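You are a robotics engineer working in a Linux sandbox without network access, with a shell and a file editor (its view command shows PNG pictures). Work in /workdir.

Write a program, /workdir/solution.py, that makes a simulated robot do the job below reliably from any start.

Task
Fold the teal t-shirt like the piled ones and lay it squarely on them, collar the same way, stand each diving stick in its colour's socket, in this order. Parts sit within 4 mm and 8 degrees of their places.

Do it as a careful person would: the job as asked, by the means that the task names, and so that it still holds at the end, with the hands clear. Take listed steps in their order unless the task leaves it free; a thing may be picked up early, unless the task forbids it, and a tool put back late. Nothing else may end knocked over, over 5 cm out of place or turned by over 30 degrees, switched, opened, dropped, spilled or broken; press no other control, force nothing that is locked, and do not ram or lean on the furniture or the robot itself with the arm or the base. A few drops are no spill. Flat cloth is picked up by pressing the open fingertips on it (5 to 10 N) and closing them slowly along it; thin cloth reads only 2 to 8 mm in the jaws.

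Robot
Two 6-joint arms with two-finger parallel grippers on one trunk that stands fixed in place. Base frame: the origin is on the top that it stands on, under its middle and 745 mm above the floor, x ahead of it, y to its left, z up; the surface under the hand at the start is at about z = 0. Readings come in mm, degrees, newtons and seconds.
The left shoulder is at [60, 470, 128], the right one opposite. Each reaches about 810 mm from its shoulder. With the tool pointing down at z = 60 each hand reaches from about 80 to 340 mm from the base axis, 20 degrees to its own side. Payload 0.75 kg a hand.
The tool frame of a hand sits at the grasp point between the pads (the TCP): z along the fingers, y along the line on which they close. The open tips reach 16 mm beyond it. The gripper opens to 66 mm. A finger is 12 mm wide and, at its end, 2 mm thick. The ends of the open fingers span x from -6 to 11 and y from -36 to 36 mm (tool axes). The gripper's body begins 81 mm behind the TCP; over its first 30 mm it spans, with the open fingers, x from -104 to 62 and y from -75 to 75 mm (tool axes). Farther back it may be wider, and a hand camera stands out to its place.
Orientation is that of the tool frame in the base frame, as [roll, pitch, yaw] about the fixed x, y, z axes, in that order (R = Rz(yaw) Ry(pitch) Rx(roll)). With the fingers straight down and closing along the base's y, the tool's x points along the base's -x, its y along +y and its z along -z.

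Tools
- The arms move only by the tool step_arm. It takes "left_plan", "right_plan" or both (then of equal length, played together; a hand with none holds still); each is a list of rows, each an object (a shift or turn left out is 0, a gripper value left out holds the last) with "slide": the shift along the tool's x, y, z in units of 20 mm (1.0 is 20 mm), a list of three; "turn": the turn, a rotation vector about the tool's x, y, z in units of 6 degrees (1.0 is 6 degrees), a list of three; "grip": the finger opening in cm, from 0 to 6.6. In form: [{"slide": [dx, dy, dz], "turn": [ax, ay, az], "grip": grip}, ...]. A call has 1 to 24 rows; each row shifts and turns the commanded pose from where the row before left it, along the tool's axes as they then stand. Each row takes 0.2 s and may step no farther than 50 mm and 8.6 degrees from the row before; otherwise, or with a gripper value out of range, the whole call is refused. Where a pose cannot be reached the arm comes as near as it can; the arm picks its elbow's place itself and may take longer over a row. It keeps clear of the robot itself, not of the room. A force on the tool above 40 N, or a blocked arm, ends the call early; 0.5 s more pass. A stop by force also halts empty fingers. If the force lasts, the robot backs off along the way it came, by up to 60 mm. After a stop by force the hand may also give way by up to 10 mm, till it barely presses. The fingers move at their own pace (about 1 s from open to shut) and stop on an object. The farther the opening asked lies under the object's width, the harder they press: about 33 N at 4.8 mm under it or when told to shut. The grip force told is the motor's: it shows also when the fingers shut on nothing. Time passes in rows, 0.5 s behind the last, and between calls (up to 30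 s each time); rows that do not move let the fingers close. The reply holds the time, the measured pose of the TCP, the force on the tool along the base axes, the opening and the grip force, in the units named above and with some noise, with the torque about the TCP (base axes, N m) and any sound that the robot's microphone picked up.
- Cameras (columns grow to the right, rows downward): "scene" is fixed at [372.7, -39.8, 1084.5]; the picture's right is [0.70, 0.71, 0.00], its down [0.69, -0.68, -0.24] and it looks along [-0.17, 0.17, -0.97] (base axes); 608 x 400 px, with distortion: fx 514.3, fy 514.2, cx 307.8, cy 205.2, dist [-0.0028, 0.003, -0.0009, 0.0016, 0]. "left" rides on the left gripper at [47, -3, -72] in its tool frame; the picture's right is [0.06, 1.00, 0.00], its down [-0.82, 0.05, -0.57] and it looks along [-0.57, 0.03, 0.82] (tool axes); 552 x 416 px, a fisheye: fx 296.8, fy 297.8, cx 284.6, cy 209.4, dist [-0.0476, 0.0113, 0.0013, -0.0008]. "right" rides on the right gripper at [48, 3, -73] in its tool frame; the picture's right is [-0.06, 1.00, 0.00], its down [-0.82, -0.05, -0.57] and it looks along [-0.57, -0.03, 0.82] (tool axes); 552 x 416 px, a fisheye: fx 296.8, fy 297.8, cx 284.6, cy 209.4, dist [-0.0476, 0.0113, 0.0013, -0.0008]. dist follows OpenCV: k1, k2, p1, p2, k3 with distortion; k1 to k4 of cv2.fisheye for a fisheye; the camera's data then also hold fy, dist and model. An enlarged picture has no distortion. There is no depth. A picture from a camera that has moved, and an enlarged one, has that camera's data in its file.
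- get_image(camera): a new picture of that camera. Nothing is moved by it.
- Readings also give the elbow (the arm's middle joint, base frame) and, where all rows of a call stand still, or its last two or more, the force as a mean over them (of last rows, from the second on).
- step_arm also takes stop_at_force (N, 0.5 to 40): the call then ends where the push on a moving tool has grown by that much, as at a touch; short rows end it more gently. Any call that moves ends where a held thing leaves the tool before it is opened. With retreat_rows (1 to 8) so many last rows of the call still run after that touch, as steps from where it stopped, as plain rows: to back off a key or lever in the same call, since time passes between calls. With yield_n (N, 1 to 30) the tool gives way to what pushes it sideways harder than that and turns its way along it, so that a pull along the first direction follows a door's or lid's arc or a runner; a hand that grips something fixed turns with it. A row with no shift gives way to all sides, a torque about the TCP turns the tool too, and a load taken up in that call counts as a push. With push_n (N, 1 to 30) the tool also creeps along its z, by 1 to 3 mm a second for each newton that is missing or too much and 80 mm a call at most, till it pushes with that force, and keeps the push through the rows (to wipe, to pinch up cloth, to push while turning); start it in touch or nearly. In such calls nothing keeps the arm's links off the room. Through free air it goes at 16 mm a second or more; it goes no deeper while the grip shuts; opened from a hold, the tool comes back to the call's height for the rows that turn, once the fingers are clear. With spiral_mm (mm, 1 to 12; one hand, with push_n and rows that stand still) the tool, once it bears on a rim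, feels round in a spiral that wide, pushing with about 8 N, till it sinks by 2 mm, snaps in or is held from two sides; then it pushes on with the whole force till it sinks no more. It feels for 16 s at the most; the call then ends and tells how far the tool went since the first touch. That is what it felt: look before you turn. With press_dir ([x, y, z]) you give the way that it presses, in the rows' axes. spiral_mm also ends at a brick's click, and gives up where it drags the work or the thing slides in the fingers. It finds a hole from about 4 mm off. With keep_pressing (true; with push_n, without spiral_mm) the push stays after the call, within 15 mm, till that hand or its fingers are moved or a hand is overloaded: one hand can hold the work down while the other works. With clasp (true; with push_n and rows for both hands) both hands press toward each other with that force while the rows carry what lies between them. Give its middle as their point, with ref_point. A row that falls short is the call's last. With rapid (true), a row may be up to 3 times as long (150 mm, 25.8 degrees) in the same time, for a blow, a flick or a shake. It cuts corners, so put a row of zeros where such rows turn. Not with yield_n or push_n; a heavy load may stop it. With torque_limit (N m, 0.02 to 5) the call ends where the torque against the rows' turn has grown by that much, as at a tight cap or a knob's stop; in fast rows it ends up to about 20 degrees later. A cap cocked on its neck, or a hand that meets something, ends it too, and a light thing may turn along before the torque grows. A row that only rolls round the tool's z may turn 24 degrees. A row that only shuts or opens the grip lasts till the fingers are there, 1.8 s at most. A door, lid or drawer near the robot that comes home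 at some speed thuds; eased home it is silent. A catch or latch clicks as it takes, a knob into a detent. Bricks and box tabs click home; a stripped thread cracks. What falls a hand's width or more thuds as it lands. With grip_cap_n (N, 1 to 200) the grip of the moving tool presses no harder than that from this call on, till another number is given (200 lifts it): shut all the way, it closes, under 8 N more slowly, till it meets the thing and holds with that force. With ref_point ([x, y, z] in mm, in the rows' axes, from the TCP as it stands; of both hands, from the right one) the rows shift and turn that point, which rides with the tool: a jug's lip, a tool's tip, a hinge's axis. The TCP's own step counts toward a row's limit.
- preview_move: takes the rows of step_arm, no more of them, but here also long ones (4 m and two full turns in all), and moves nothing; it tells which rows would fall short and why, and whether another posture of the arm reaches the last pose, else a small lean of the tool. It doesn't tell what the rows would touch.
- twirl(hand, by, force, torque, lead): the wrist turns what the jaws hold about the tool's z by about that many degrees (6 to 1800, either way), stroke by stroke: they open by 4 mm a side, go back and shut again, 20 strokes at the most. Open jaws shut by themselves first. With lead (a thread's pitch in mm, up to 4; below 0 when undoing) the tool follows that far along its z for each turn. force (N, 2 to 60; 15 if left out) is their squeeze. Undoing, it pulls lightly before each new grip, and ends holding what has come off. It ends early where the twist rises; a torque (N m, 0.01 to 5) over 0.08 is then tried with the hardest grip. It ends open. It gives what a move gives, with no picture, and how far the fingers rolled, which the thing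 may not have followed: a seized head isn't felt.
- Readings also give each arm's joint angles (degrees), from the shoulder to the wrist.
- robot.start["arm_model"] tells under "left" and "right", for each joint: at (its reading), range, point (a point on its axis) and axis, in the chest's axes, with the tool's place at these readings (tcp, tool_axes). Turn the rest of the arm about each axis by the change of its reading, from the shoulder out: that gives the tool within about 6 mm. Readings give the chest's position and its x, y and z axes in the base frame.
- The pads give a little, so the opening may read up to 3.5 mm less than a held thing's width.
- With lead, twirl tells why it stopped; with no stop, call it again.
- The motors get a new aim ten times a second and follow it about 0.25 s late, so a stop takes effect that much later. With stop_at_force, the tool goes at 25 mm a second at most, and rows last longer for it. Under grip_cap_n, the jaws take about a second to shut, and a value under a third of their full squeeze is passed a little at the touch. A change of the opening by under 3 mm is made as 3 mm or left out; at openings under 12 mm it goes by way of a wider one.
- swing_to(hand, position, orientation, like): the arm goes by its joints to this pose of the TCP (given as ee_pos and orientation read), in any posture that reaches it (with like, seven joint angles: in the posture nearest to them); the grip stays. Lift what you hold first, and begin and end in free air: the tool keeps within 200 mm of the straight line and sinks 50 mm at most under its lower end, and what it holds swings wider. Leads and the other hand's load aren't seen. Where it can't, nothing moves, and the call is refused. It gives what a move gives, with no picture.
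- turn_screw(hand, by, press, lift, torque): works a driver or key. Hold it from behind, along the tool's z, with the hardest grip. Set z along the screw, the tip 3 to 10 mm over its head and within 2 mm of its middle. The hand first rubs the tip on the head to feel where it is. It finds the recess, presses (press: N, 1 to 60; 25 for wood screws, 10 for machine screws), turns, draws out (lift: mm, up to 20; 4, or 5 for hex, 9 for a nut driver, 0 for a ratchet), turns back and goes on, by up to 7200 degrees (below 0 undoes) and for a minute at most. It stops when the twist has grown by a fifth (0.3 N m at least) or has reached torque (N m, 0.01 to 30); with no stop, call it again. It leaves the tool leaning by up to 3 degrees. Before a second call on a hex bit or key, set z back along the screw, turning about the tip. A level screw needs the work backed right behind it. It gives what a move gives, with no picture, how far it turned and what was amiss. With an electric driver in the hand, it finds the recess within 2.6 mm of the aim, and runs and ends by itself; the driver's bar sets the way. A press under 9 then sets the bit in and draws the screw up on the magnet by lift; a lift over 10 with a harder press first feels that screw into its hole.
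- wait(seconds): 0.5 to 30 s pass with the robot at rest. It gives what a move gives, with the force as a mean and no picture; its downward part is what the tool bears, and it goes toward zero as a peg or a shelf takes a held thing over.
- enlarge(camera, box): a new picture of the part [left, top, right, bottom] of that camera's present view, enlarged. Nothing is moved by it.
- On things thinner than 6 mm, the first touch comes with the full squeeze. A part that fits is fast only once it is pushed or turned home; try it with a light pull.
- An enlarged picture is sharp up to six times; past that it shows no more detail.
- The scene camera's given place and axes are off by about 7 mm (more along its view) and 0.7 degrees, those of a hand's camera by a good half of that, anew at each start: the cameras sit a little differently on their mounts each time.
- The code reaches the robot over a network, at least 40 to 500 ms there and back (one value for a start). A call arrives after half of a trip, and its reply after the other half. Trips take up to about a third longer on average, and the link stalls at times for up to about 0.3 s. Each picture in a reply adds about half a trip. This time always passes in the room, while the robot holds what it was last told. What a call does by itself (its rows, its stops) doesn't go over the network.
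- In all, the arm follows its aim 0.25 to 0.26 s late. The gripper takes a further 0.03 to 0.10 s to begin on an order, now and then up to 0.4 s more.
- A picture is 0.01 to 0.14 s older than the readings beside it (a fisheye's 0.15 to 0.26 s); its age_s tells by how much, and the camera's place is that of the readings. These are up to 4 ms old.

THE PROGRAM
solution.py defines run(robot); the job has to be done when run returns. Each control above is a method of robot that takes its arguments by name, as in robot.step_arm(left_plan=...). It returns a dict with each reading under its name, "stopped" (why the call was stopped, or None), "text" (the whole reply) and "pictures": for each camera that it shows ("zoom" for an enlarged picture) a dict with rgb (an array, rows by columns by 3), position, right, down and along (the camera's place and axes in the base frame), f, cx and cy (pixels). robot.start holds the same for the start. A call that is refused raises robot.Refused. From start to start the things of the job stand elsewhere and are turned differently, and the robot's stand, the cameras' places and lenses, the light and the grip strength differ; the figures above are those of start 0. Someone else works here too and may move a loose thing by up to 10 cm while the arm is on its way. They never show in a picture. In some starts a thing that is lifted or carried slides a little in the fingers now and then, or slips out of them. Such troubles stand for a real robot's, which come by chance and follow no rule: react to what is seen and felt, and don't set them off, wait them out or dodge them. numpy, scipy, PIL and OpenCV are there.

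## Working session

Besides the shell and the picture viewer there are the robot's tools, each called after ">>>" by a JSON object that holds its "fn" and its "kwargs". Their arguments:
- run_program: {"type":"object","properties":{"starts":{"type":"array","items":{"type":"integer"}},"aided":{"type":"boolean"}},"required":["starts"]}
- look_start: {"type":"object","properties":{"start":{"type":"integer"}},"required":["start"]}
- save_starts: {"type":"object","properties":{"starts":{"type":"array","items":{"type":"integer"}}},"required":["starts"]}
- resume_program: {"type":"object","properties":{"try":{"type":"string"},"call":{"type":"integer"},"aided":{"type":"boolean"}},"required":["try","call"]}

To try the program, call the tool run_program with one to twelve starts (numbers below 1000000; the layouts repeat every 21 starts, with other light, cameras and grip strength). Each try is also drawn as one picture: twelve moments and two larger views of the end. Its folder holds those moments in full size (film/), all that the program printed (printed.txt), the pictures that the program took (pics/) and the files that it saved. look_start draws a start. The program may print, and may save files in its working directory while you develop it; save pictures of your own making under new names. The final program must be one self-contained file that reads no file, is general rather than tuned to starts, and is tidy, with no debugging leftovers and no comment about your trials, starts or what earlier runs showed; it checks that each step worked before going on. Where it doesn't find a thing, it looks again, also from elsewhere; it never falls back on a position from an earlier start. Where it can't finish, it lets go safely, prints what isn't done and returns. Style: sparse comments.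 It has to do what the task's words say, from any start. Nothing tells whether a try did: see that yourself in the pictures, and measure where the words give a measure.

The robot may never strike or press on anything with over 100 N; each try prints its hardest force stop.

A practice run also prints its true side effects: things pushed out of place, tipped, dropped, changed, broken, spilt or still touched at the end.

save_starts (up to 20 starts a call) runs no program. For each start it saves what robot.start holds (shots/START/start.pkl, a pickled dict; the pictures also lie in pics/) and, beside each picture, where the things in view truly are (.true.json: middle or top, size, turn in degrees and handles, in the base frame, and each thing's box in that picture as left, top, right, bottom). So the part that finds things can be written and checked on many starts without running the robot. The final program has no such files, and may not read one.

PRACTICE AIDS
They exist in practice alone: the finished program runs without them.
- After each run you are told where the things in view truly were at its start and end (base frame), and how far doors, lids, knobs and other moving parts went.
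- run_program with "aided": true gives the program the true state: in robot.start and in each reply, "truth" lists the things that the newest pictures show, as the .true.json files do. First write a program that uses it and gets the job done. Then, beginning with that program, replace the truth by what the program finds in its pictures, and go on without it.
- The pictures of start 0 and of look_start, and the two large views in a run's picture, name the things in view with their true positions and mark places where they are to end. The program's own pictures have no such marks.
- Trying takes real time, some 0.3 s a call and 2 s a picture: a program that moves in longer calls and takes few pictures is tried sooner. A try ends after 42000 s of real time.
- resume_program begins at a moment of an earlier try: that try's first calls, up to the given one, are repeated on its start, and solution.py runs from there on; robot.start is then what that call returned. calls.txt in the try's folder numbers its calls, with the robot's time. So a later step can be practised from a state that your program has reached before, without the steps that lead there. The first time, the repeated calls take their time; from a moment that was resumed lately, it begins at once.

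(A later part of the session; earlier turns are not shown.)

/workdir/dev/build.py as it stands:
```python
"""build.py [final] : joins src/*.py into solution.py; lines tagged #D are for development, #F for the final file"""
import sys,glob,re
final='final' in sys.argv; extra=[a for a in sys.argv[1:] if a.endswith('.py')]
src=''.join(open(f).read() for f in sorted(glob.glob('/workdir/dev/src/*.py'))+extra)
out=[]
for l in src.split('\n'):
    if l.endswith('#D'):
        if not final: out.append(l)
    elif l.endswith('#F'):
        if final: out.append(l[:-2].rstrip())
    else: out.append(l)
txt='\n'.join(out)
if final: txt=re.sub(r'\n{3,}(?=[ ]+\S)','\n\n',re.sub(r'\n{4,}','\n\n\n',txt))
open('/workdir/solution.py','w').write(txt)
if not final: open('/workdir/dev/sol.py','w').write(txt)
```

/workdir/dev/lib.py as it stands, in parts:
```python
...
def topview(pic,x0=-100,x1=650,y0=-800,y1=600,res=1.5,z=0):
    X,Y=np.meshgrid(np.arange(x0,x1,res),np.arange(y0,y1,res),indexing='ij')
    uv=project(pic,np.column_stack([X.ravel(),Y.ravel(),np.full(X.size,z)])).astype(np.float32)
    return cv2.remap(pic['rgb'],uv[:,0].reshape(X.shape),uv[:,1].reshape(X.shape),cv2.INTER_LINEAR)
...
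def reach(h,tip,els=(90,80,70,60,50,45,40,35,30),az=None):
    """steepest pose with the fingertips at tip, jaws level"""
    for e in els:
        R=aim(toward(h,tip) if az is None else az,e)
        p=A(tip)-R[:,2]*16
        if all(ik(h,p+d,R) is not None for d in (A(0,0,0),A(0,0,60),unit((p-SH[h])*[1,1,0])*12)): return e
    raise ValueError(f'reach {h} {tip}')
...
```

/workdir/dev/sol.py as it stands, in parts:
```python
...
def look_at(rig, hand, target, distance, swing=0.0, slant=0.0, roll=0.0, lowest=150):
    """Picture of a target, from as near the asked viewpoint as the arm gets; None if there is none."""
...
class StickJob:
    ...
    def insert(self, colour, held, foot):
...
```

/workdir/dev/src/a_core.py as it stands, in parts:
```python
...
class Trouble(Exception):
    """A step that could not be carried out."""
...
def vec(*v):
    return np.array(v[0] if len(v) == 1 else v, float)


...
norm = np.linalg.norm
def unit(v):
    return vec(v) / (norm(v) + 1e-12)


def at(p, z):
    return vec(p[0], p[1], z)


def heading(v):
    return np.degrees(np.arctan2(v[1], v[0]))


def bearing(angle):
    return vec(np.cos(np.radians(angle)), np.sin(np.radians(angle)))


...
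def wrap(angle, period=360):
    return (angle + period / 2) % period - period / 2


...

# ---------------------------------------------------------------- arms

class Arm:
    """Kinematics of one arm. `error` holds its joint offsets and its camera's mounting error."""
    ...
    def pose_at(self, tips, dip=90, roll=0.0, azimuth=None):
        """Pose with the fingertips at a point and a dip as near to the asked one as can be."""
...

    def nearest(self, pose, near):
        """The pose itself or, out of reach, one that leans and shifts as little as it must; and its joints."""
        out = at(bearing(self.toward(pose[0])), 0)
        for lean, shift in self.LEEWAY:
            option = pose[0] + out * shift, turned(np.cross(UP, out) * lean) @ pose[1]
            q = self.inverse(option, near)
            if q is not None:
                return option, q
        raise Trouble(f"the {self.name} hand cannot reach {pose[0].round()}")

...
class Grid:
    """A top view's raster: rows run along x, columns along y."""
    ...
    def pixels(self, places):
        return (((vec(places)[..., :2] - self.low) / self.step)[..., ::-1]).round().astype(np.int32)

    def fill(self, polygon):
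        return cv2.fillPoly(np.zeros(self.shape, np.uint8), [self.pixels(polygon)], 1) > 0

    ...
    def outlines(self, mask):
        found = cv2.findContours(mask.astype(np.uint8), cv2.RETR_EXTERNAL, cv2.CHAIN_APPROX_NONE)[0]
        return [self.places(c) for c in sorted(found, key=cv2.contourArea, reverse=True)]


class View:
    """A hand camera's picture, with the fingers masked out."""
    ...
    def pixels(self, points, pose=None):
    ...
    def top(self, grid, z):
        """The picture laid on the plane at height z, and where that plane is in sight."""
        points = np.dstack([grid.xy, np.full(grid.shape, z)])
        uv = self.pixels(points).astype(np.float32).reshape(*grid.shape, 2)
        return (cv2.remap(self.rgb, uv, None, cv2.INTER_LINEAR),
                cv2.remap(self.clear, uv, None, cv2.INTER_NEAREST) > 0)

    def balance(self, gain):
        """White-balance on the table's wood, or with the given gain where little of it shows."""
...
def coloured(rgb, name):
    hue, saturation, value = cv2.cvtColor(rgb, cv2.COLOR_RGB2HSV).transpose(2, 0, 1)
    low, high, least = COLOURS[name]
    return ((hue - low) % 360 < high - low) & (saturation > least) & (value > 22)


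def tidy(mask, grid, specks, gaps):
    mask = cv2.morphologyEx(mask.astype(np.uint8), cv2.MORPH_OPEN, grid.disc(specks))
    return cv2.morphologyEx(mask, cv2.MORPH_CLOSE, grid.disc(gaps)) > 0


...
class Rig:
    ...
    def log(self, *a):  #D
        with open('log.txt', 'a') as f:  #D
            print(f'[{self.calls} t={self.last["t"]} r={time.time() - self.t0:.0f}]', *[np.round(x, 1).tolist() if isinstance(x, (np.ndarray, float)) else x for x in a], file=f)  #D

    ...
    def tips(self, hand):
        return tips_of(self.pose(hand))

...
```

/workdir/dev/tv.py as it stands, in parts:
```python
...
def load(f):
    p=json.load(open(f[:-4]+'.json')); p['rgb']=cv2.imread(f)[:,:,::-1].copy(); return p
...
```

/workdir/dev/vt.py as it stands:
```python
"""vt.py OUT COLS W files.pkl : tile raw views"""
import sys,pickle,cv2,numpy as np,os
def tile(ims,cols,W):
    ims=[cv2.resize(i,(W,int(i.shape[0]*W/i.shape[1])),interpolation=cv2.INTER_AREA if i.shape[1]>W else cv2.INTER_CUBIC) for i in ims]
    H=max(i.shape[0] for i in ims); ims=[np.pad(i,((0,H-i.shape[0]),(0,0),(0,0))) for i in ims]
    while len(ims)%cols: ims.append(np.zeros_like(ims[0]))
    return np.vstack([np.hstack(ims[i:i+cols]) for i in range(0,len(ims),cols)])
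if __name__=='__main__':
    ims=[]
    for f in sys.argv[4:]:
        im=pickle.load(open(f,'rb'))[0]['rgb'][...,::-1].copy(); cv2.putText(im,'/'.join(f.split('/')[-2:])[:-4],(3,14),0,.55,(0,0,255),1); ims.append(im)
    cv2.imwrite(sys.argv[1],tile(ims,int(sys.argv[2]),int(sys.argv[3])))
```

```bash
cd /workdir/runs; for d in 007* 008* 009*; do echo $d $(tail -1 $d/log.txt | cut -c1-40); done; which gcc cc g++ clang tcc as ld; nproc; python -V; cat ../dev/tv.py; ls 007_start15/pics 008_start15/pics | head -60
```

```text
007_start0 [12 t=29.7 r=609] leftshut l:[399, -105,
007_start11 [4 t=14.8 r=334] shut r:[275, -111, 17]
007_start13 [17 t=35.9 r=663] TRUE own [[419, 76,
007_start15 [13 t=28.2 r=541] TRUE own [[404, -56
007_start20 [12 t=31.1 r=664] leftshut l:[398, -112,
007_start4 [13 t=28.3 r=634] TRUE own [[308, -34
007_start5 [13 t=32.1 r=662] TRUE own [[387, -55
007_start7 [13 t=31.4 r=660] TRUE own [[366, -28
007_start8 [4 t=10.1 r=221] shut r:[213, -177, 19]
008_start0 [29 t=62.2 r=1117] TRUE own [[155, -1
008_start11 [29 t=68.3 r=1410] TRUE own [[363, -4
008_start13 [21 t=49.9 r=828] TRUE own [[244, -24
008_start15 [21 t=44.6 r=768] TRUE own [[234, -32
008_start20 [29 t=59.0 r=992] TRUE own [[144, 44,
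009_start13 [27 t=67.4 r=1203] TRUE own [[273, -4
009_start14 [26 t=57.2 r=1122] TRUE own [[341, -5
009_start15 [26 t=69.5 r=1402] TRUE own [[216, -4
009_start4 [26 t=73.0 r=1538] TRUE own [[463, -5
009_start5 [21 t=52.4 r=1107] laid l:[457, -174, 31
009_start7 [26 t=54.9 r=998] TRUE own [[314, -52
2
Python 3.13.15
import sys,json; sys.path.insert(0,'/workdir/dev')
from lib import *
def load(f):
    p=json.load(open(f[:-4]+'.json')); p['rgb']=cv2.imread(f)[:,:,::-1].copy(); return p
if __name__=='__main__':
    x0,x1,y0,y1=map(int,sys.argv[2:6]); res=float(sys.argv[6]); ims=[]
    for f in sys.argv[7:]:
        im=topview(load(f),x0,x1,y0,y1,res).copy()
        for x in range(-(-x0//100)*100,x1,100):
            for y in range(-(-y0//100)*100,y1,100): cv2.drawMarker(im,(int((y-y0)/res),int((x-x0)/res)),(255,0,0),0,6)
        ims.append(im)
    save(sys.argv[1],np.hstack(ims))
007_start15/pics:
000_left.json
000_left.png
000_right.json
000_right.png
000_scene.json
000_scene.png
008_scene.json
008_scene.png
015_right.json
015_right.png
017_scene.json
017_scene.png

008_start15/pics:
000_left.json
000_left.png
000_right.json
000_right.png
000_scene.json
000_scene.png
008_left.json
008_left.png
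010_left.json
010_left.png
012_left.json
012_left.png
017_scene.json
017_scene.png
021_scene.json
021_scene.png
025_right.json
025_right.png
027_scene.json
027_scene.pngwhich: no gcc in (/usr/local/sbin:/usr/local/bin:/usr/sbin:/usr/bin:/sbin:/bin)
which: no cc in (/usr/local/sbin:/usr/local/bin:/usr/sbin:/usr/bin:/sbin:/bin)
which: no g++ in (/usr/local/sbin:/usr/local/bin:/usr/sbin:/usr/bin:/sbin:/bin)
which: no clang in (/usr/local/sbin:/usr/local/bin:/usr/sbin:/usr/bin:/sbin:/bin)
which: no tcc in (/usr/local/sbin:/usr/local/bin:/usr/sbin:/usr/bin:/sbin:/bin)
which: no as in (/usr/local/sbin:/usr/local/bin:/usr/sbin:/usr/bin:/sbin:/bin)
which: no ld in (/usr/local/sbin:/usr/local/bin:/usr/sbin:/usr/bin:/sbin:/bin)
```

```bash
cd /workdir/dev; python tv.py t.png 60 620 -680 0 1.0 ../runs/009_start15/pics/031_right.png ../runs/009_start15/pics/034_scene.png ../runs/009_start15/pics/010_right.png ../runs/009_start15/pics/013_scene.png; python -c "
import cv2; print(cv2.imread('t.png').shape)"
```

```text
(560, 2720, 3)
```

```bash
cd /workdir/dev; python - <<'E'
import cv2,numpy as np
i=cv2.imread('t.png'); cv2.imwrite('t.png',np.vstack([i[:,:1360],i[:,1360:]]))
E
```

```text
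(no output)
```

View /workdir/dev/t.png

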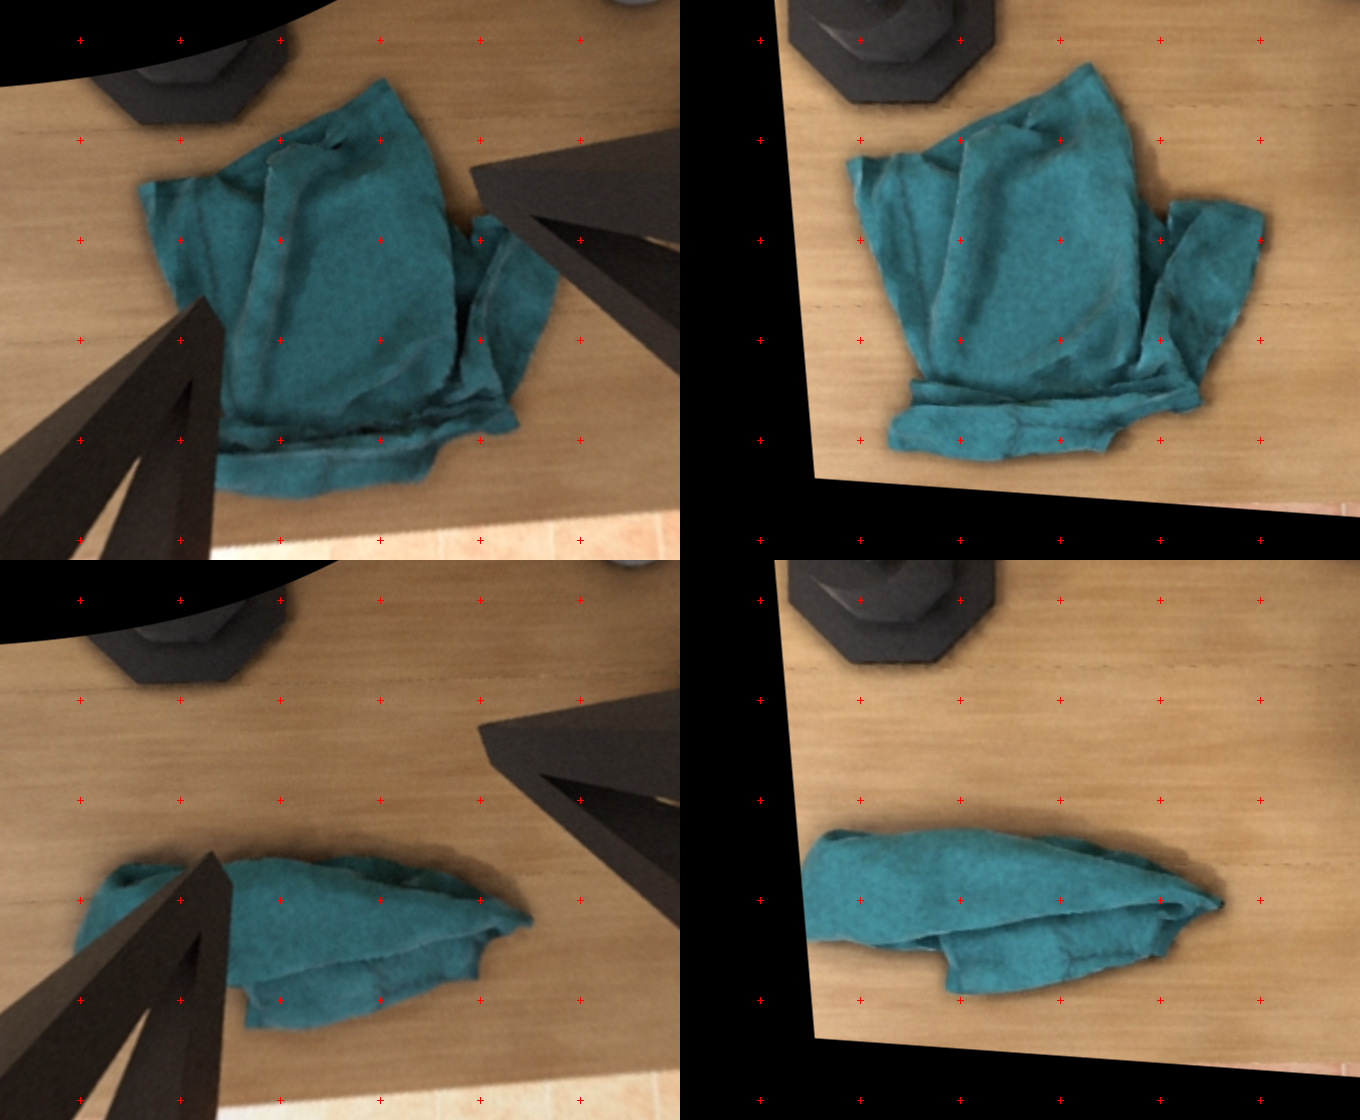

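```bash
cd /workdir/runs; python - <<'E'
import cv2,numpy as np,glob,sys
sys.path.insert(0,'/workdir/dev')
from vt import tile
ims=[]
for d in sorted(glob.glob('008*'))+sorted(glob.glob('009*')):
    i=cv2.imread(d+'/film.png'); i=i[600:1000,0:640].copy(); cv2.putText(i,d,(20,20),0,.7,(0,0,255),2); ims.append(i)
cv2.imwrite('/workdir/dev/t.png',tile(ims,3,520))
E
for d in 008*; do echo $d; grep -h TRUE $d/log.txt | cut -c1-170; done
```

```text
008_start0
[6 t=17.1 r=336]    TRUE own [[400, -96, 159], [335, -97, 175], [383, -6, 400], [449, -57, 344]] neck [385.0, -71.0, 592.0] open 0.11 top 606.0
[8 t=19.8 r=384]    TRUE own [[394, -100, 159], [331, -100, 176], [385, -7, 401], [447, -65, 343]] neck [385.0, -71.0, 592.0] open 0.11 top 606.0
[15 t=37.0 r=692]    TRUE own [[358, 55, 667], [330, 21, 453], [355, 30, 250], [369, 107, 403]] neck [403.0, 32.0, 283.0] open 0.11 top 698.0
[17 t=39.5 r=731]    TRUE own [[357, 55, 667], [331, 20, 453], [358, 30, 250], [368, 108, 403]] neck [407.0, 35.0, 284.0] open 0.1 top 699.0
[22 t=47.4 r=874]    TRUE own [[417, 5, 487], [427, -241, 454], [380, -269, 262], [495, -184, 319]] neck [430.0, -289.0, 287.0] open 0.18 top 523.0
[24 t=53.5 r=1006]    TRUE own [[133, 8, 38], [140, -262, 18], [211, -281, 1], [332, -252, 12]] neck [246.0, -337.0, 4.0] open 0.26 top 68.0
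[29 t=62.2 r=1117]    TRUE own [[155, -18, 2], [139, -261, 16], [211, -282, 1], [334, -255, 9]] neck [246.0, -337.0, 2.0] open 0.29 top 69.0
008_start11
[6 t=21.9 r=433]    TRUE own [[374, -88, 178], [320, -71, 199], [398, -5, 422], [437, -83, 359]] neck [376.0, -72.0, 609.0] open 0.1 top 631.0
[8 t=24.7 r=487]    TRUE own [[380, -98, 178], [326, -81, 198], [400, -8, 421], [439, -88, 360]] neck [376.0, -73.0, 609.0] open 0.1 top 632.0
[15 t=38.3 r=688]    TRUE own [[364, -93, 1], [314, -96, 1], [357, 14, 14], [461, -94, 4]] neck [399.0, -104.0, 76.0] open 0.18 top 99.0
[17 t=41.4 r=711]    TRUE own [[364, -92, 1], [314, -96, 1], [357, 14, 14], [461, -95, 5]] neck [397.0, -100.0, 71.0] open 0.17 top 92.0
[22 t=51.8 r=996]    TRUE own [[404, -437, 255], [359, -409, 392], [456, -379, 444], [454, -394, 269]] neck [516.0, -416.0, 411.0] open 0.14 top 517.0
[24 t=58.1 r=1251]    TRUE own [[362, -435, 1], [283, -382, 26], [409, -382, 27], [481, -428, 1]] neck [435.0, -442.0, 12.0] open 0.16 top 70.0
[29 t=68.3 r=1410]    TRUE own [[363, -435, 1], [285, -382, 6], [399, -368, 27], [483, -428, 2]] neck [437.0, -445.0, 18.0] open 0.18 top 86.0
008_start13
[6 t=21.3 r=417]    TRUE own [[414, -125, 149], [364, -71, 171], [386, -6, 398], [419, -42, 336]] neck [378.0, -72.0, 590.0] open 0.11 top 612.0
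[8 t=23.8 r=464]    TRUE own [[409, -127, 149], [365, -73, 172], [389, -8, 398], [422, -46, 337]] neck [378.0, -72.0, 590.0] open 0.11 top 612.0
[13 t=31.4 r=605]    TRUE own [[488, -26, 184], [421, -226, 71], [391, -175, 306], [437, -2, 482]] neck [438.0, -259.0, 480.0] open 0.12 top 509.0
[16 t=39.5 r=745]    TRUE own [[244, -24, 2], [88, -233, 7], [312, -174, 10], [483, -7, 9]] neck [491.0, -265.0, 26.0] open 0.71 top 51.0
[21 t=49.9 r=828]    TRUE own [[244, -24, 2], [88, -233, 7], [312, -173, 10], [507, -36, 1]] neck [496.0, -271.0, 9.0] open 0.73 top 32.0
008_start15
[6 t=20.0 r=363]    TRUE own [[342, -25, 389], [421, -75, 224], [429, -101, 218], [383, -95, 642]] neck [368.0, -136.0, 435.0] open 0.13 top 672.0
[8 t=22.2 r=408]    TRUE own [[344, -17, 390], [422, -68, 225], [430, -94, 218], [383, -95, 642]] neck [368.0, -133.0, 435.0] open 0.13 top 672.0
[13 t=29.5 r=533]    TRUE own [[432, -336, 226], [481, -391, 55], [479, -421, 55], [435, -419, 483]] neck [397.0, -445.0, 276.0] open 0.13 top 515.0
[16 t=36.4 r=670]    TRUE own [[236, -323, 6], [366, -414, 11], [371, -438, 2], [335, -410, 25]] neck [252.0, -420.0, 43.0] open 0.21 top 60.0
[21 t=44.6 r=768]    TRUE own [[234, -320, 5], [368, -413, 10], [370, -437, 1], [349, -407, 31]] neck [256.0, -429.0, 51.0] open 0.23 top 65.0
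008_start20
[6 t=20.8 r=439]    TRUE own [[393, -118, 183], [342, -92, 202], [393, -43, 422], [450, -90, 375]] neck [377.0, -72.0, 616.0] open 0.1 top 639.0
[8 t=23.1 r=483]    TRUE own [[380, -105, 182], [327, -85, 204], [384, -36, 424], [441, -72, 372]] neck [376.0, -71.0, 616.0] open 0.11 top 639.0
[15 t=36.3 r=721]    TRUE own [[370, 54, 661], [443, 72, 437], [347, 95, 210], [435, 65, 393]] neck [390.0, 26.0, 272.0] open 0.11 top 692.0
[17 t=38.6 r=755]    TRUE own [[370, 54, 661], [442, 75, 436], [341, 94, 210], [434, 68, 393]] neck [389.0, 27.0, 272.0] open 0.11 top 693.0
[22 t=45.2 r=854]    TRUE own [[423, 27, 478], [479, 36, 246], [418, 73, 30], [474, 23, 201]] neck [414.0, -11.0, 86.0] open 0.11 top 513.0
[24 t=50.8 r=939]    TRUE own [[140, 37, 21], [391, 19, 42], [522, 63, -17], [427, 3, 40]] neck [531.0, -9.0, 3.0] open 0.31 top 54.0
[29 t=59.0 r=992]    TRUE own [[144, 44, 4], [391, 19, 43], [523, 63, -17], [427, 2, 40]] neck [531.0, -9.0, 3.0] open 0.31 top 50.0
```

View /workdir/dev/t.png

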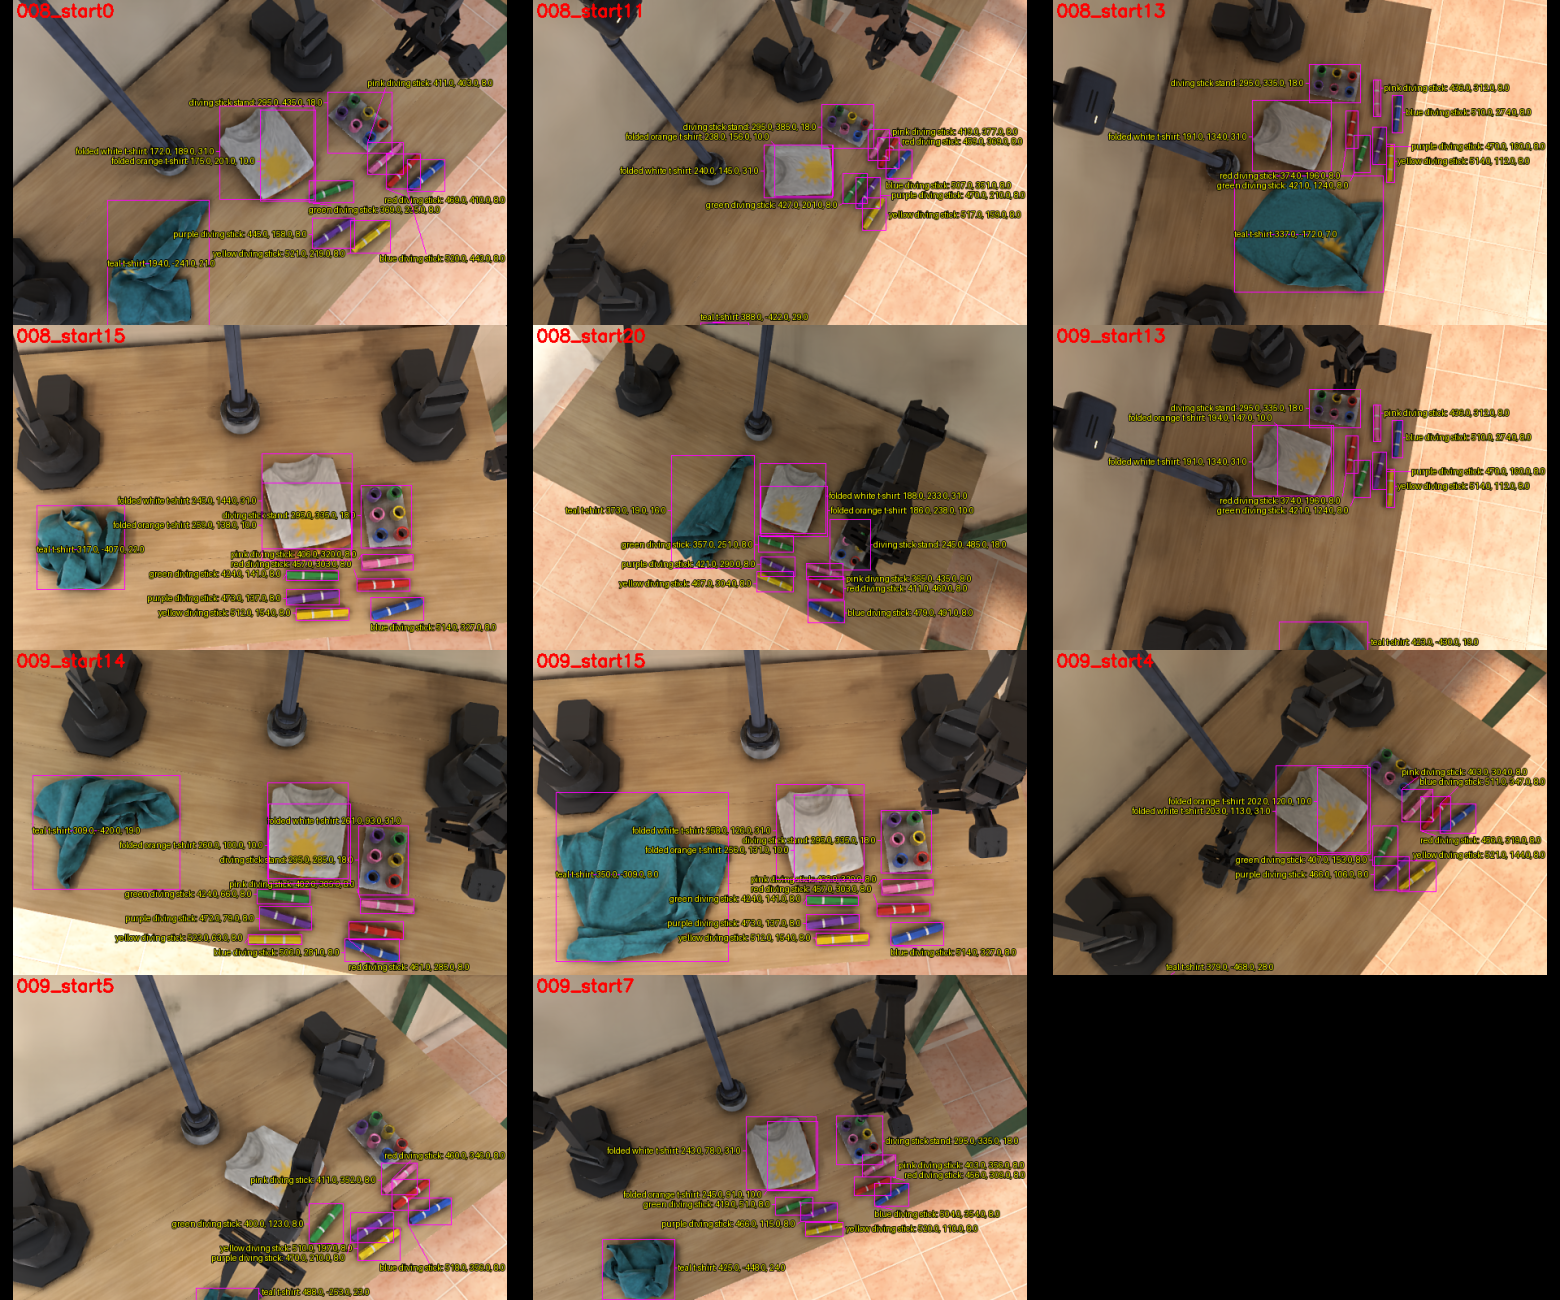

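```bash
cd /workdir/dev
ls ../runs/011_start12/*.pkl | tr '\n' ' '; python vt.py t.png 4 400 $(ls ../runs/011_start12/v*.pkl | head -16)
```

```text
../runs/011_start12/v003.pkl ../runs/011_start12/v005.pkl ../runs/011_start12/v007.pkl ../runs/011_start12/v009.pkl ../runs/011_start12/v011.pkl ../runs/011_start12/v013.pkl ../runs/011_start12/v015.pkl ../runs/011_start12/v017.pkl ../runs/011_start12/v021.pkl ../runs/011_start12/v023.pkl ../runs/011_start12/v025.pkl ../runs/011_start12/v027.pkl ../runs/011_start12/v029.pkl ../runs/011_start12/v031.pkl ../runs/011_start12/v033.pkl ../runs/011_start12/v036.pkl ../runs/011_start12/v044.pkl ../runs/011_start12/v053.pkl ../runs/011_start12/v061.pkl ../runs/011_start12/v068.pkl ../runs/011_start12/v071.pkl ../runs/011_start12/v076.pkl ../runs/011_start12/v084.pkl ../runs/011_start12/v092.pkl 
```

View /workdir/dev/t.png

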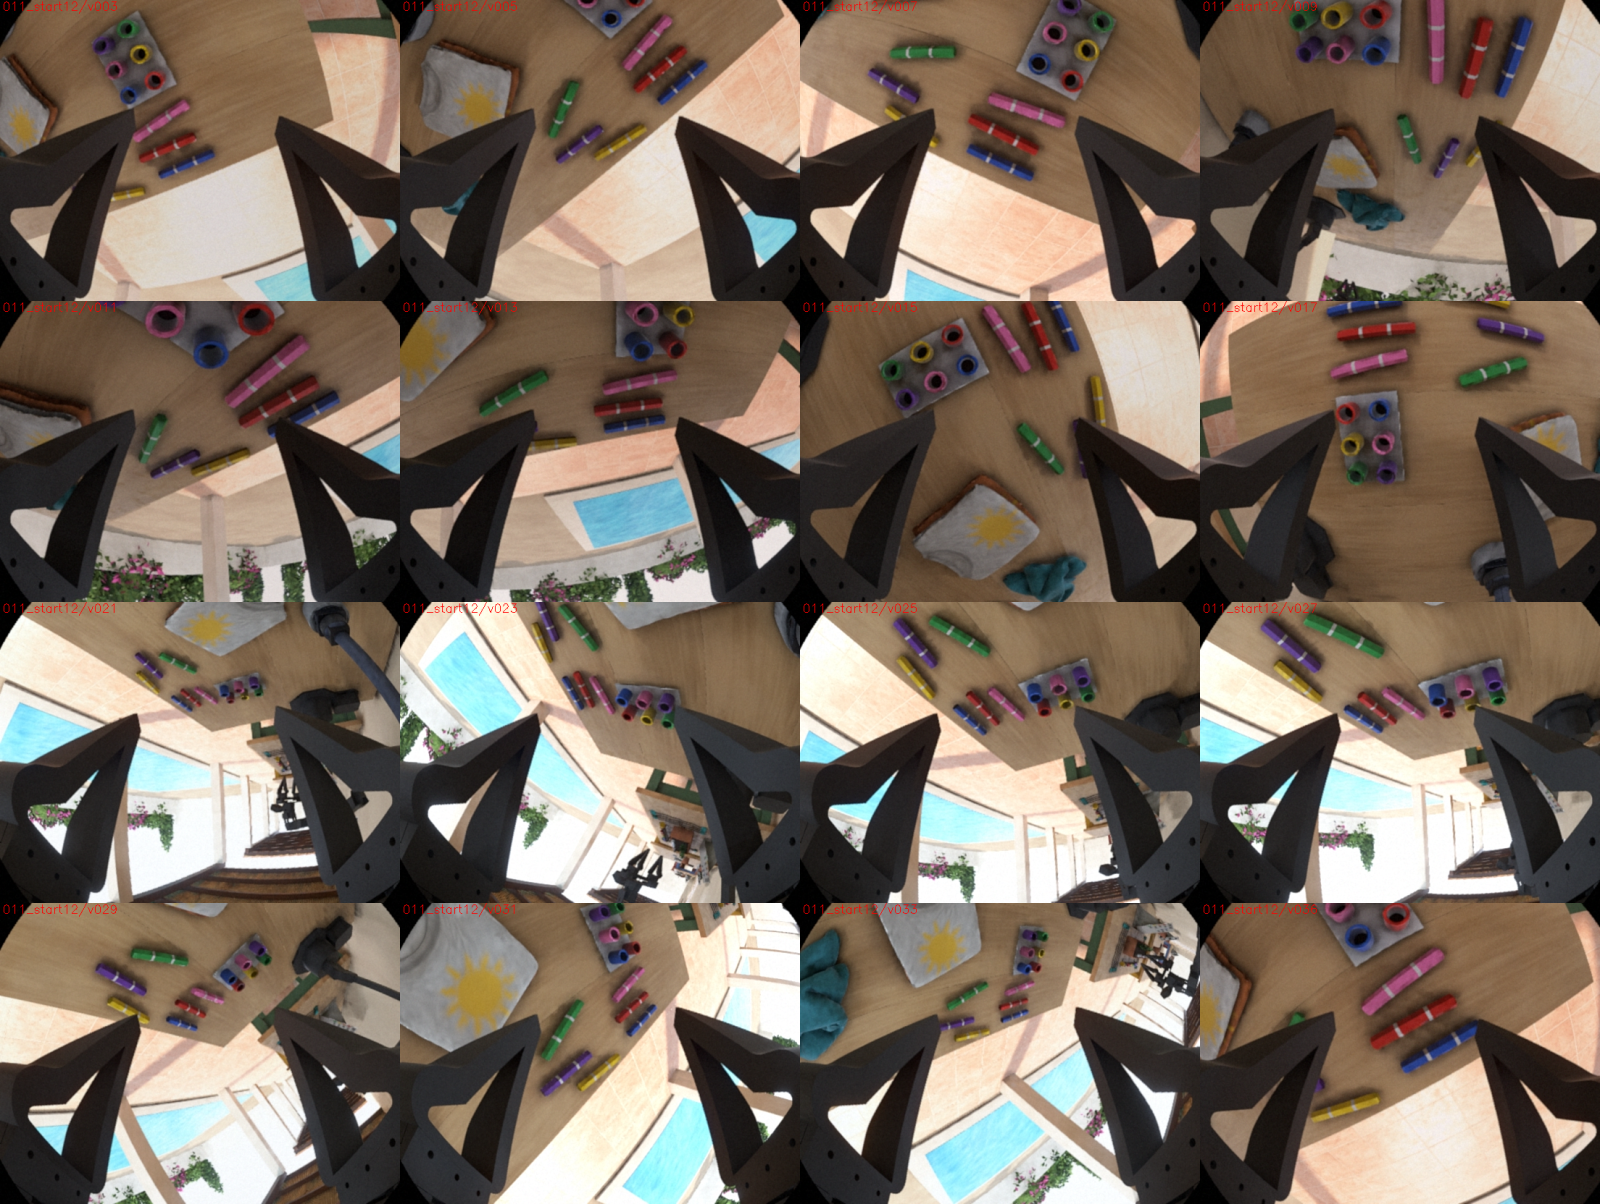

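```bash
cd /workdir/dev; python - <<'E'
from lib import *
from tv import load
from vt import tile
import json
ims=[]
for k in (0,5,8,11,17,20,4,13):
    T={t['name']:t for c in('scene','left','right') for t in json.load(open(f'/workdir/shots/{k}/pics/000_{c}.true.json'))['things']}
    t=T['teal t-shirt']; c=t['centre']
    p=load(f'/workdir/shots/{k}/pics/000_scene.png')
    im=topview(p,c[0]-160,c[0]+160,c[1]-160,c[1]+160,.8,5)[...,::-1].copy()
    for q,col in zip(t['own_corners']+[t['neck']],[(255,0,0),(255,255,0),(0,255,0),(0,255,255),(0,0,255)]): cv2.circle(im,(int((q[1]-c[1]+160)/.8),int((q[0]-c[0]+160)/.8)),4,col,1)
    ims.append(im)
cv2.imwrite('t.png',tile(ims,4,400))
E
```

```text
(no output)
```

View /workdir/dev/t.png

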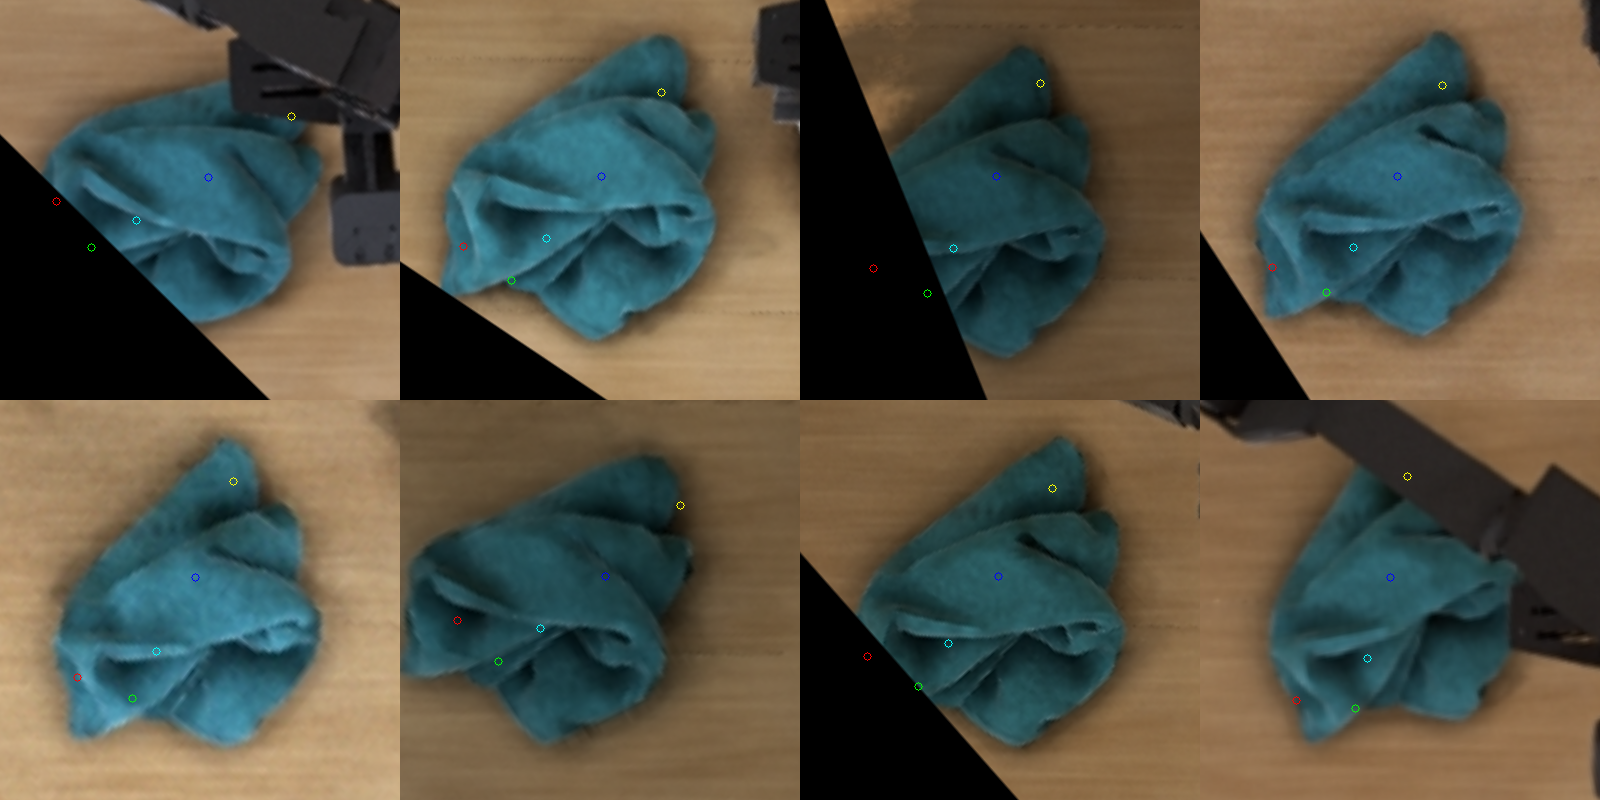

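```bash
cd /workdir/dev; python - <<'E'
import re
s=open('src/a_core.py').read()
s=s.replace('''    def nearest(self, pose, near):''','''    def reach(self, tips, azimuth=None, dip=90):
        """Pose for cloth: the jaws close across the azimuth as far as may be, and are level near the table."""
        toward = self.toward(tips)
        twist = 0.0 if azimuth is None else wrap(azimuth - toward)
        if tips[2] > 110:
            return self.pose_at(tips, dip, -twist)
        options = [(self.pose_at(tips, dip, 0, toward + twist * share), share) for share in (1, 0.75, 0.5, 0.25, 0)]
        lean = lambda pose: abs(np.degrees(np.arcsin(-pose[1][2, 2])) - dip)
        return min((o for o in options if o[0] is not None), default=(None,),
                   key=lambda o: lean(o[0]) + 0.7 * abs(twist) * (1 - o[1]))[0]

    def nearest(self, pose, near):''')
s=s.replace('''# ---------------------------------------------------------------- arms
''','''class Frame:
    """A place and a direction on the table; s runs along the direction and w to its left."""

    def __init__(self, origin, angle):
        self.origin, self.angle = vec(origin[:2]), float(angle)
        self.axes = vec(bearing(angle), bearing(angle + 90))

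    def place(self, s, w):
        return self.origin + vec(s, w) @ self.axes

    def places(self, points):
        return self.origin + vec(points) @ self.axes

    def local(self, points):
        return (vec(points)[..., :2] - self.origin) @ self.axes.T


# ---------------------------------------------------------------- arms
''')
open('src/a_core.py','w').write(s)
E
cat > src/c_sight.py <<'E'


# ---------------------------------------------------------------- seeing the shirts

DESK = Grid((-20, -780), (660, 460), 2.0)
PILE_LENGTH, PILE_WIDTH, PILE_TOP = 229.0, 189.0, 42.0


def mosaic(views, grid, z):
    """Top view pieced together from the steepest sight of each spot, and where there is one."""
    rgb, best = np.zeros((*grid.shape, 3), np.float32), np.full(grid.shape, 0.55)
    for view in views:
        part, seen = view.top(grid, z)
        eye = view.pose()[0]
        steep = seen * (eye[2] - z) / np.hypot(norm(grid.xy - eye[:2], axis=2), eye[2] - z)
        better = steep > best
        rgb[better], best[better] = part[better], steep[better]
    return rgb, best > 0.55


def even(outline, step=2.0):
    """A closed outline, smoothed and with evenly spaced points."""
    ring = sum(np.roll(outline, i, 0) for i in (-1, 0, 1)) / 3
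    ring = np.vstack([ring, ring[:1]])
    run = np.r_[0, np.cumsum(norm(np.diff(ring, axis=0), axis=1))]
    return np.column_stack([np.interp(np.arange(0, run[-1], step), run, ring[:, i]) for i in (0, 1)])


class Blob:
    """A thing's outline in a top view."""

    def __init__(self, outline, rgb, seen):
        self.rgb, self.mask, self.outline = rgb, DESK.fill(outline), even(outline)
        self.middle, self.area = DESK.xy[self.mask].mean(0), self.mask.sum() * DESK.step ** 2
        inside = cv2.erode(seen.astype(np.uint8), DESK.disc(10)) > 0
        self.cut = outline[~inside[tuple(DESK.pixels(outline).T[::-1])]]

    def around(self, p, radius):
        """Share of a disc that the thing covers, and the way from the disc's middle into the thing."""
        disc = norm(DESK.xy - p, axis=2) < radius
        return self.mask[disc].mean(), unit((DESK.xy[disc & self.mask] - p).sum(0))

    def farthest(self, way, among=None):
        points = self.outline if among is None else self.outline[among]
        return points[np.argmax(points @ way)]

    def inset(self, p, depth):
        return p + self.around(p, 45)[1] * depth


def survey(rig, hand, spots, select, z, others=()):
    """Pictures from above until the thing that select() picks is seen whole; None if it is nowhere."""
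    views, spots, others, blob = [], list(spots), list(others), None
    for _ in range(10):
        views += [v for v in (look_at(rig, hand, at(spot, z), 400) for spot in spots) if v is not None]
        blob = select(views, *mosaic(views, DESK, z))
        if blob is not None and len(blob.cut) > 2 and len(views) < 7:
            spots = [blob.cut[np.argmin(norm(blob.cut - blob.cut.mean(0), axis=1))] + [7 * len(views), 0]]
        elif blob is None and others:
            spots = [others.pop(0)]
        else:
            break
    if blob is not None:
        blob.views = views
        pickle.dump((blob.rgb.astype(np.uint8), blob.outline, rig.truth.get('teal t-shirt'), z), open(f's{rig.calls:03d}.pkl', 'wb'))  #D
        rig.log('survey', hand, len(views), 'area', round(blob.area), 'cut', len(blob.cut))  #D
    return blob


def pick_shirt(views, rgb, seen):
    mask = tidy(coloured(rgb, "teal") & seen, DESK, 6, 10)
    blobs = [Blob(o, rgb, seen) for o in DESK.outlines(mask)[:4] if len(o) > 100]
    dark = [b for b in blobs if np.median(rgb[b.mask].max(1)) < 190 and b.middle[0] < 580 and b.area > 2500]
    return dark[0] if dark else None


def pick_pile(views, rgb, seen):
    """The pale blob with a yellow print."""
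    _, saturation, value = cv2.cvtColor(rgb, cv2.COLOR_RGB2HSV).transpose(2, 0, 1)
    sun = tidy(coloured(rgb, "yellow") & seen, DESK, 30, 1)
    mask = tidy(seen & (((saturation < 0.2) & (value > 70)) | sun), DESK, 6, 22)
    mask = tidy(mask & (DESK.xy[..., 0] < 500), DESK, 24, 1)
    for outline in DESK.outlines(mask)[:4]:
        if (DESK.fill(outline) & sun).sum() * DESK.step ** 2 > 1500:
            blob = Blob(outline, rgb, seen)
            blob.print = DESK.xy[blob.mask & sun].mean(0)
            return blob
    return None


def squared(outline, angle):
    """Frame at the middle of the near edge of the rectangle that fits an outline, and its length and width."""
    def sides(a):
        s, w = Frame((0, 0), a).local(outline).T
        return np.percentile(s, [6, 90]), np.percentile(w, [10, 90]), s, w

    def misfit(a):
        (near, far), (right, left), s, w = sides(a)
        return np.minimum(np.abs([s - near, s - far, w - right, w - left]).min(0), 8).mean()

    angle = min(angle + np.arange(-30, 30, 0.5), key=misfit)
    (near, far), (right, left), _, _ = sides(angle)
    return Frame(Frame((0, 0), angle).place(near, (right + left) / 2), angle), far - near, left - right


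def find_pile(rig, guess=(220, 80)):
    """The pile's frame: it starts in the middle of the collar edge and runs toward the fold."""
    blob = survey(rig, "left", [guess], pick_pile, PILE_TOP, [(220, -60), (200, 220), (350, 80), (250, -220)])
    if blob is not None and norm(blob.middle - guess) > 70:
        blob = survey(rig, "left", [blob.middle], pick_pile, PILE_TOP)
    if blob is None:
        raise Trouble("the pile was not found")
    frame, length, width = squared(blob.outline, heading(blob.print - blob.middle))
    rig.log('pile', frame.place(length / 2, 0), frame.angle, length, width, rig.truth.get('folded white t-shirt'))  #D
    return Frame(frame.place((length - PILE_LENGTH) / 2, 0), frame.angle)


def table_edge(views):
    """How far ahead the table ends."""
    strip = Grid((420, -620), (660, -20), 2.0)
    rgb, seen = mosaic(views, strip, 0)
    steps = norm(rgb[4:] - rgb[:-4], axis=2) * (seen[4:] & seen[:-4])
    strength = np.minimum(steps, 60).sum(1) / np.maximum((seen[4:] & seen[:-4]).sum(1), 40)
    return strip.xy[np.argmax(strength) + 2, 0, 0] if strength.max() > 22 else 600.0
E
cat > t_pile.py <<'E'
import sys,glob,pickle,os; sys.path.insert(0,'/workdir/dev')
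from sol import *
from vt import tile
def load(f,err=None):
    pic,hand,q,pose,error,gain,truth,w=pickle.load(open(f,'rb'))
    k=int(f.split('start')[1].split('/')[0])%21
    arm=Arm(hand,pickle.load(open(f'/workdir/shots/{k}/start.pkl','rb'))); arm.error=error if err is None else err
    v=View(pic,arm,q,pose,w); v.balance(gain); v.truth=truth; return v
if __name__=='__main__':
    ims=[]
    for d in sorted(glob.glob('/workdir/runs/011*')):
        fs=sorted(glob.glob(d+'/v*.pkl')); last=pickle.load(open(fs[-1],'rb'))
        vs=[load(f,last[4]) for f in fs if pickle.load(open(f,'rb'))[1]=='left']
        vs=[v for v in vs if v.pose()[0][2]>280]
        rgb,seen=mosaic(vs,DESK,42); b=pick_pile(vs,rgb,seen); im=np.clip(rgb,0,255).astype(np.uint8)[...,::-1].copy()
        t=last[6]['folded white t-shirt']
        if b is not None:
            fr,L,W=squared(b.outline,heading(b.print-b.middle)); print(d,fr.place(L/2,0).round(),round(fr.angle),round(L),round(W),len(b.cut),t['centre'],t['yaw']-90,heading(b.print-b.middle),table_edge(vs))
            cv2.polylines(im,[DESK.pixels(b.outline)],True,(0,0,255)); cv2.polylines(im,[DESK.pixels(fr.places([(0,-W/2),(L,-W/2),(L,W/2),(0,W/2)]))],True,(0,255,0))
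        ims.append(im[:,250:])
    cv2.imwrite('t.png',tile(ims,3,500))
E
python build.py && python t_pile.py
```

```text
/workdir/runs/011_start0 [184. 194.] -12 212 172 0 [172.0, 189.0, 31.0] -11.0 -11.56153028664465 564.0
/workdir/runs/011_start12 [218. -65.] 17 206 178 0 [207.0, -74.0, 31.0] 19.0 18.13709221859473 564.0
/workdir/runs/011_start17 [116. 199.] 6 205 175 0 [93.0, 193.0, 31.0] 7.0 5.626006946114034 524.0
/workdir/runs/011_start20 [197. 238.] 5 209 177 0 [188.0, 233.0, 31.0] 7.0 5.232398988540805 524.0
/workdir/runs/011_start27 [240.  39.] -16 205 174 0 [226.0, 37.0, 31.0] -15.0 -16.779471228195163 568.0
/workdir/runs/011_start3 [217.  85.] 2 205 175 0 [212.0, 83.0, 31.0] 4.0 2.194078211132015 508.0
```

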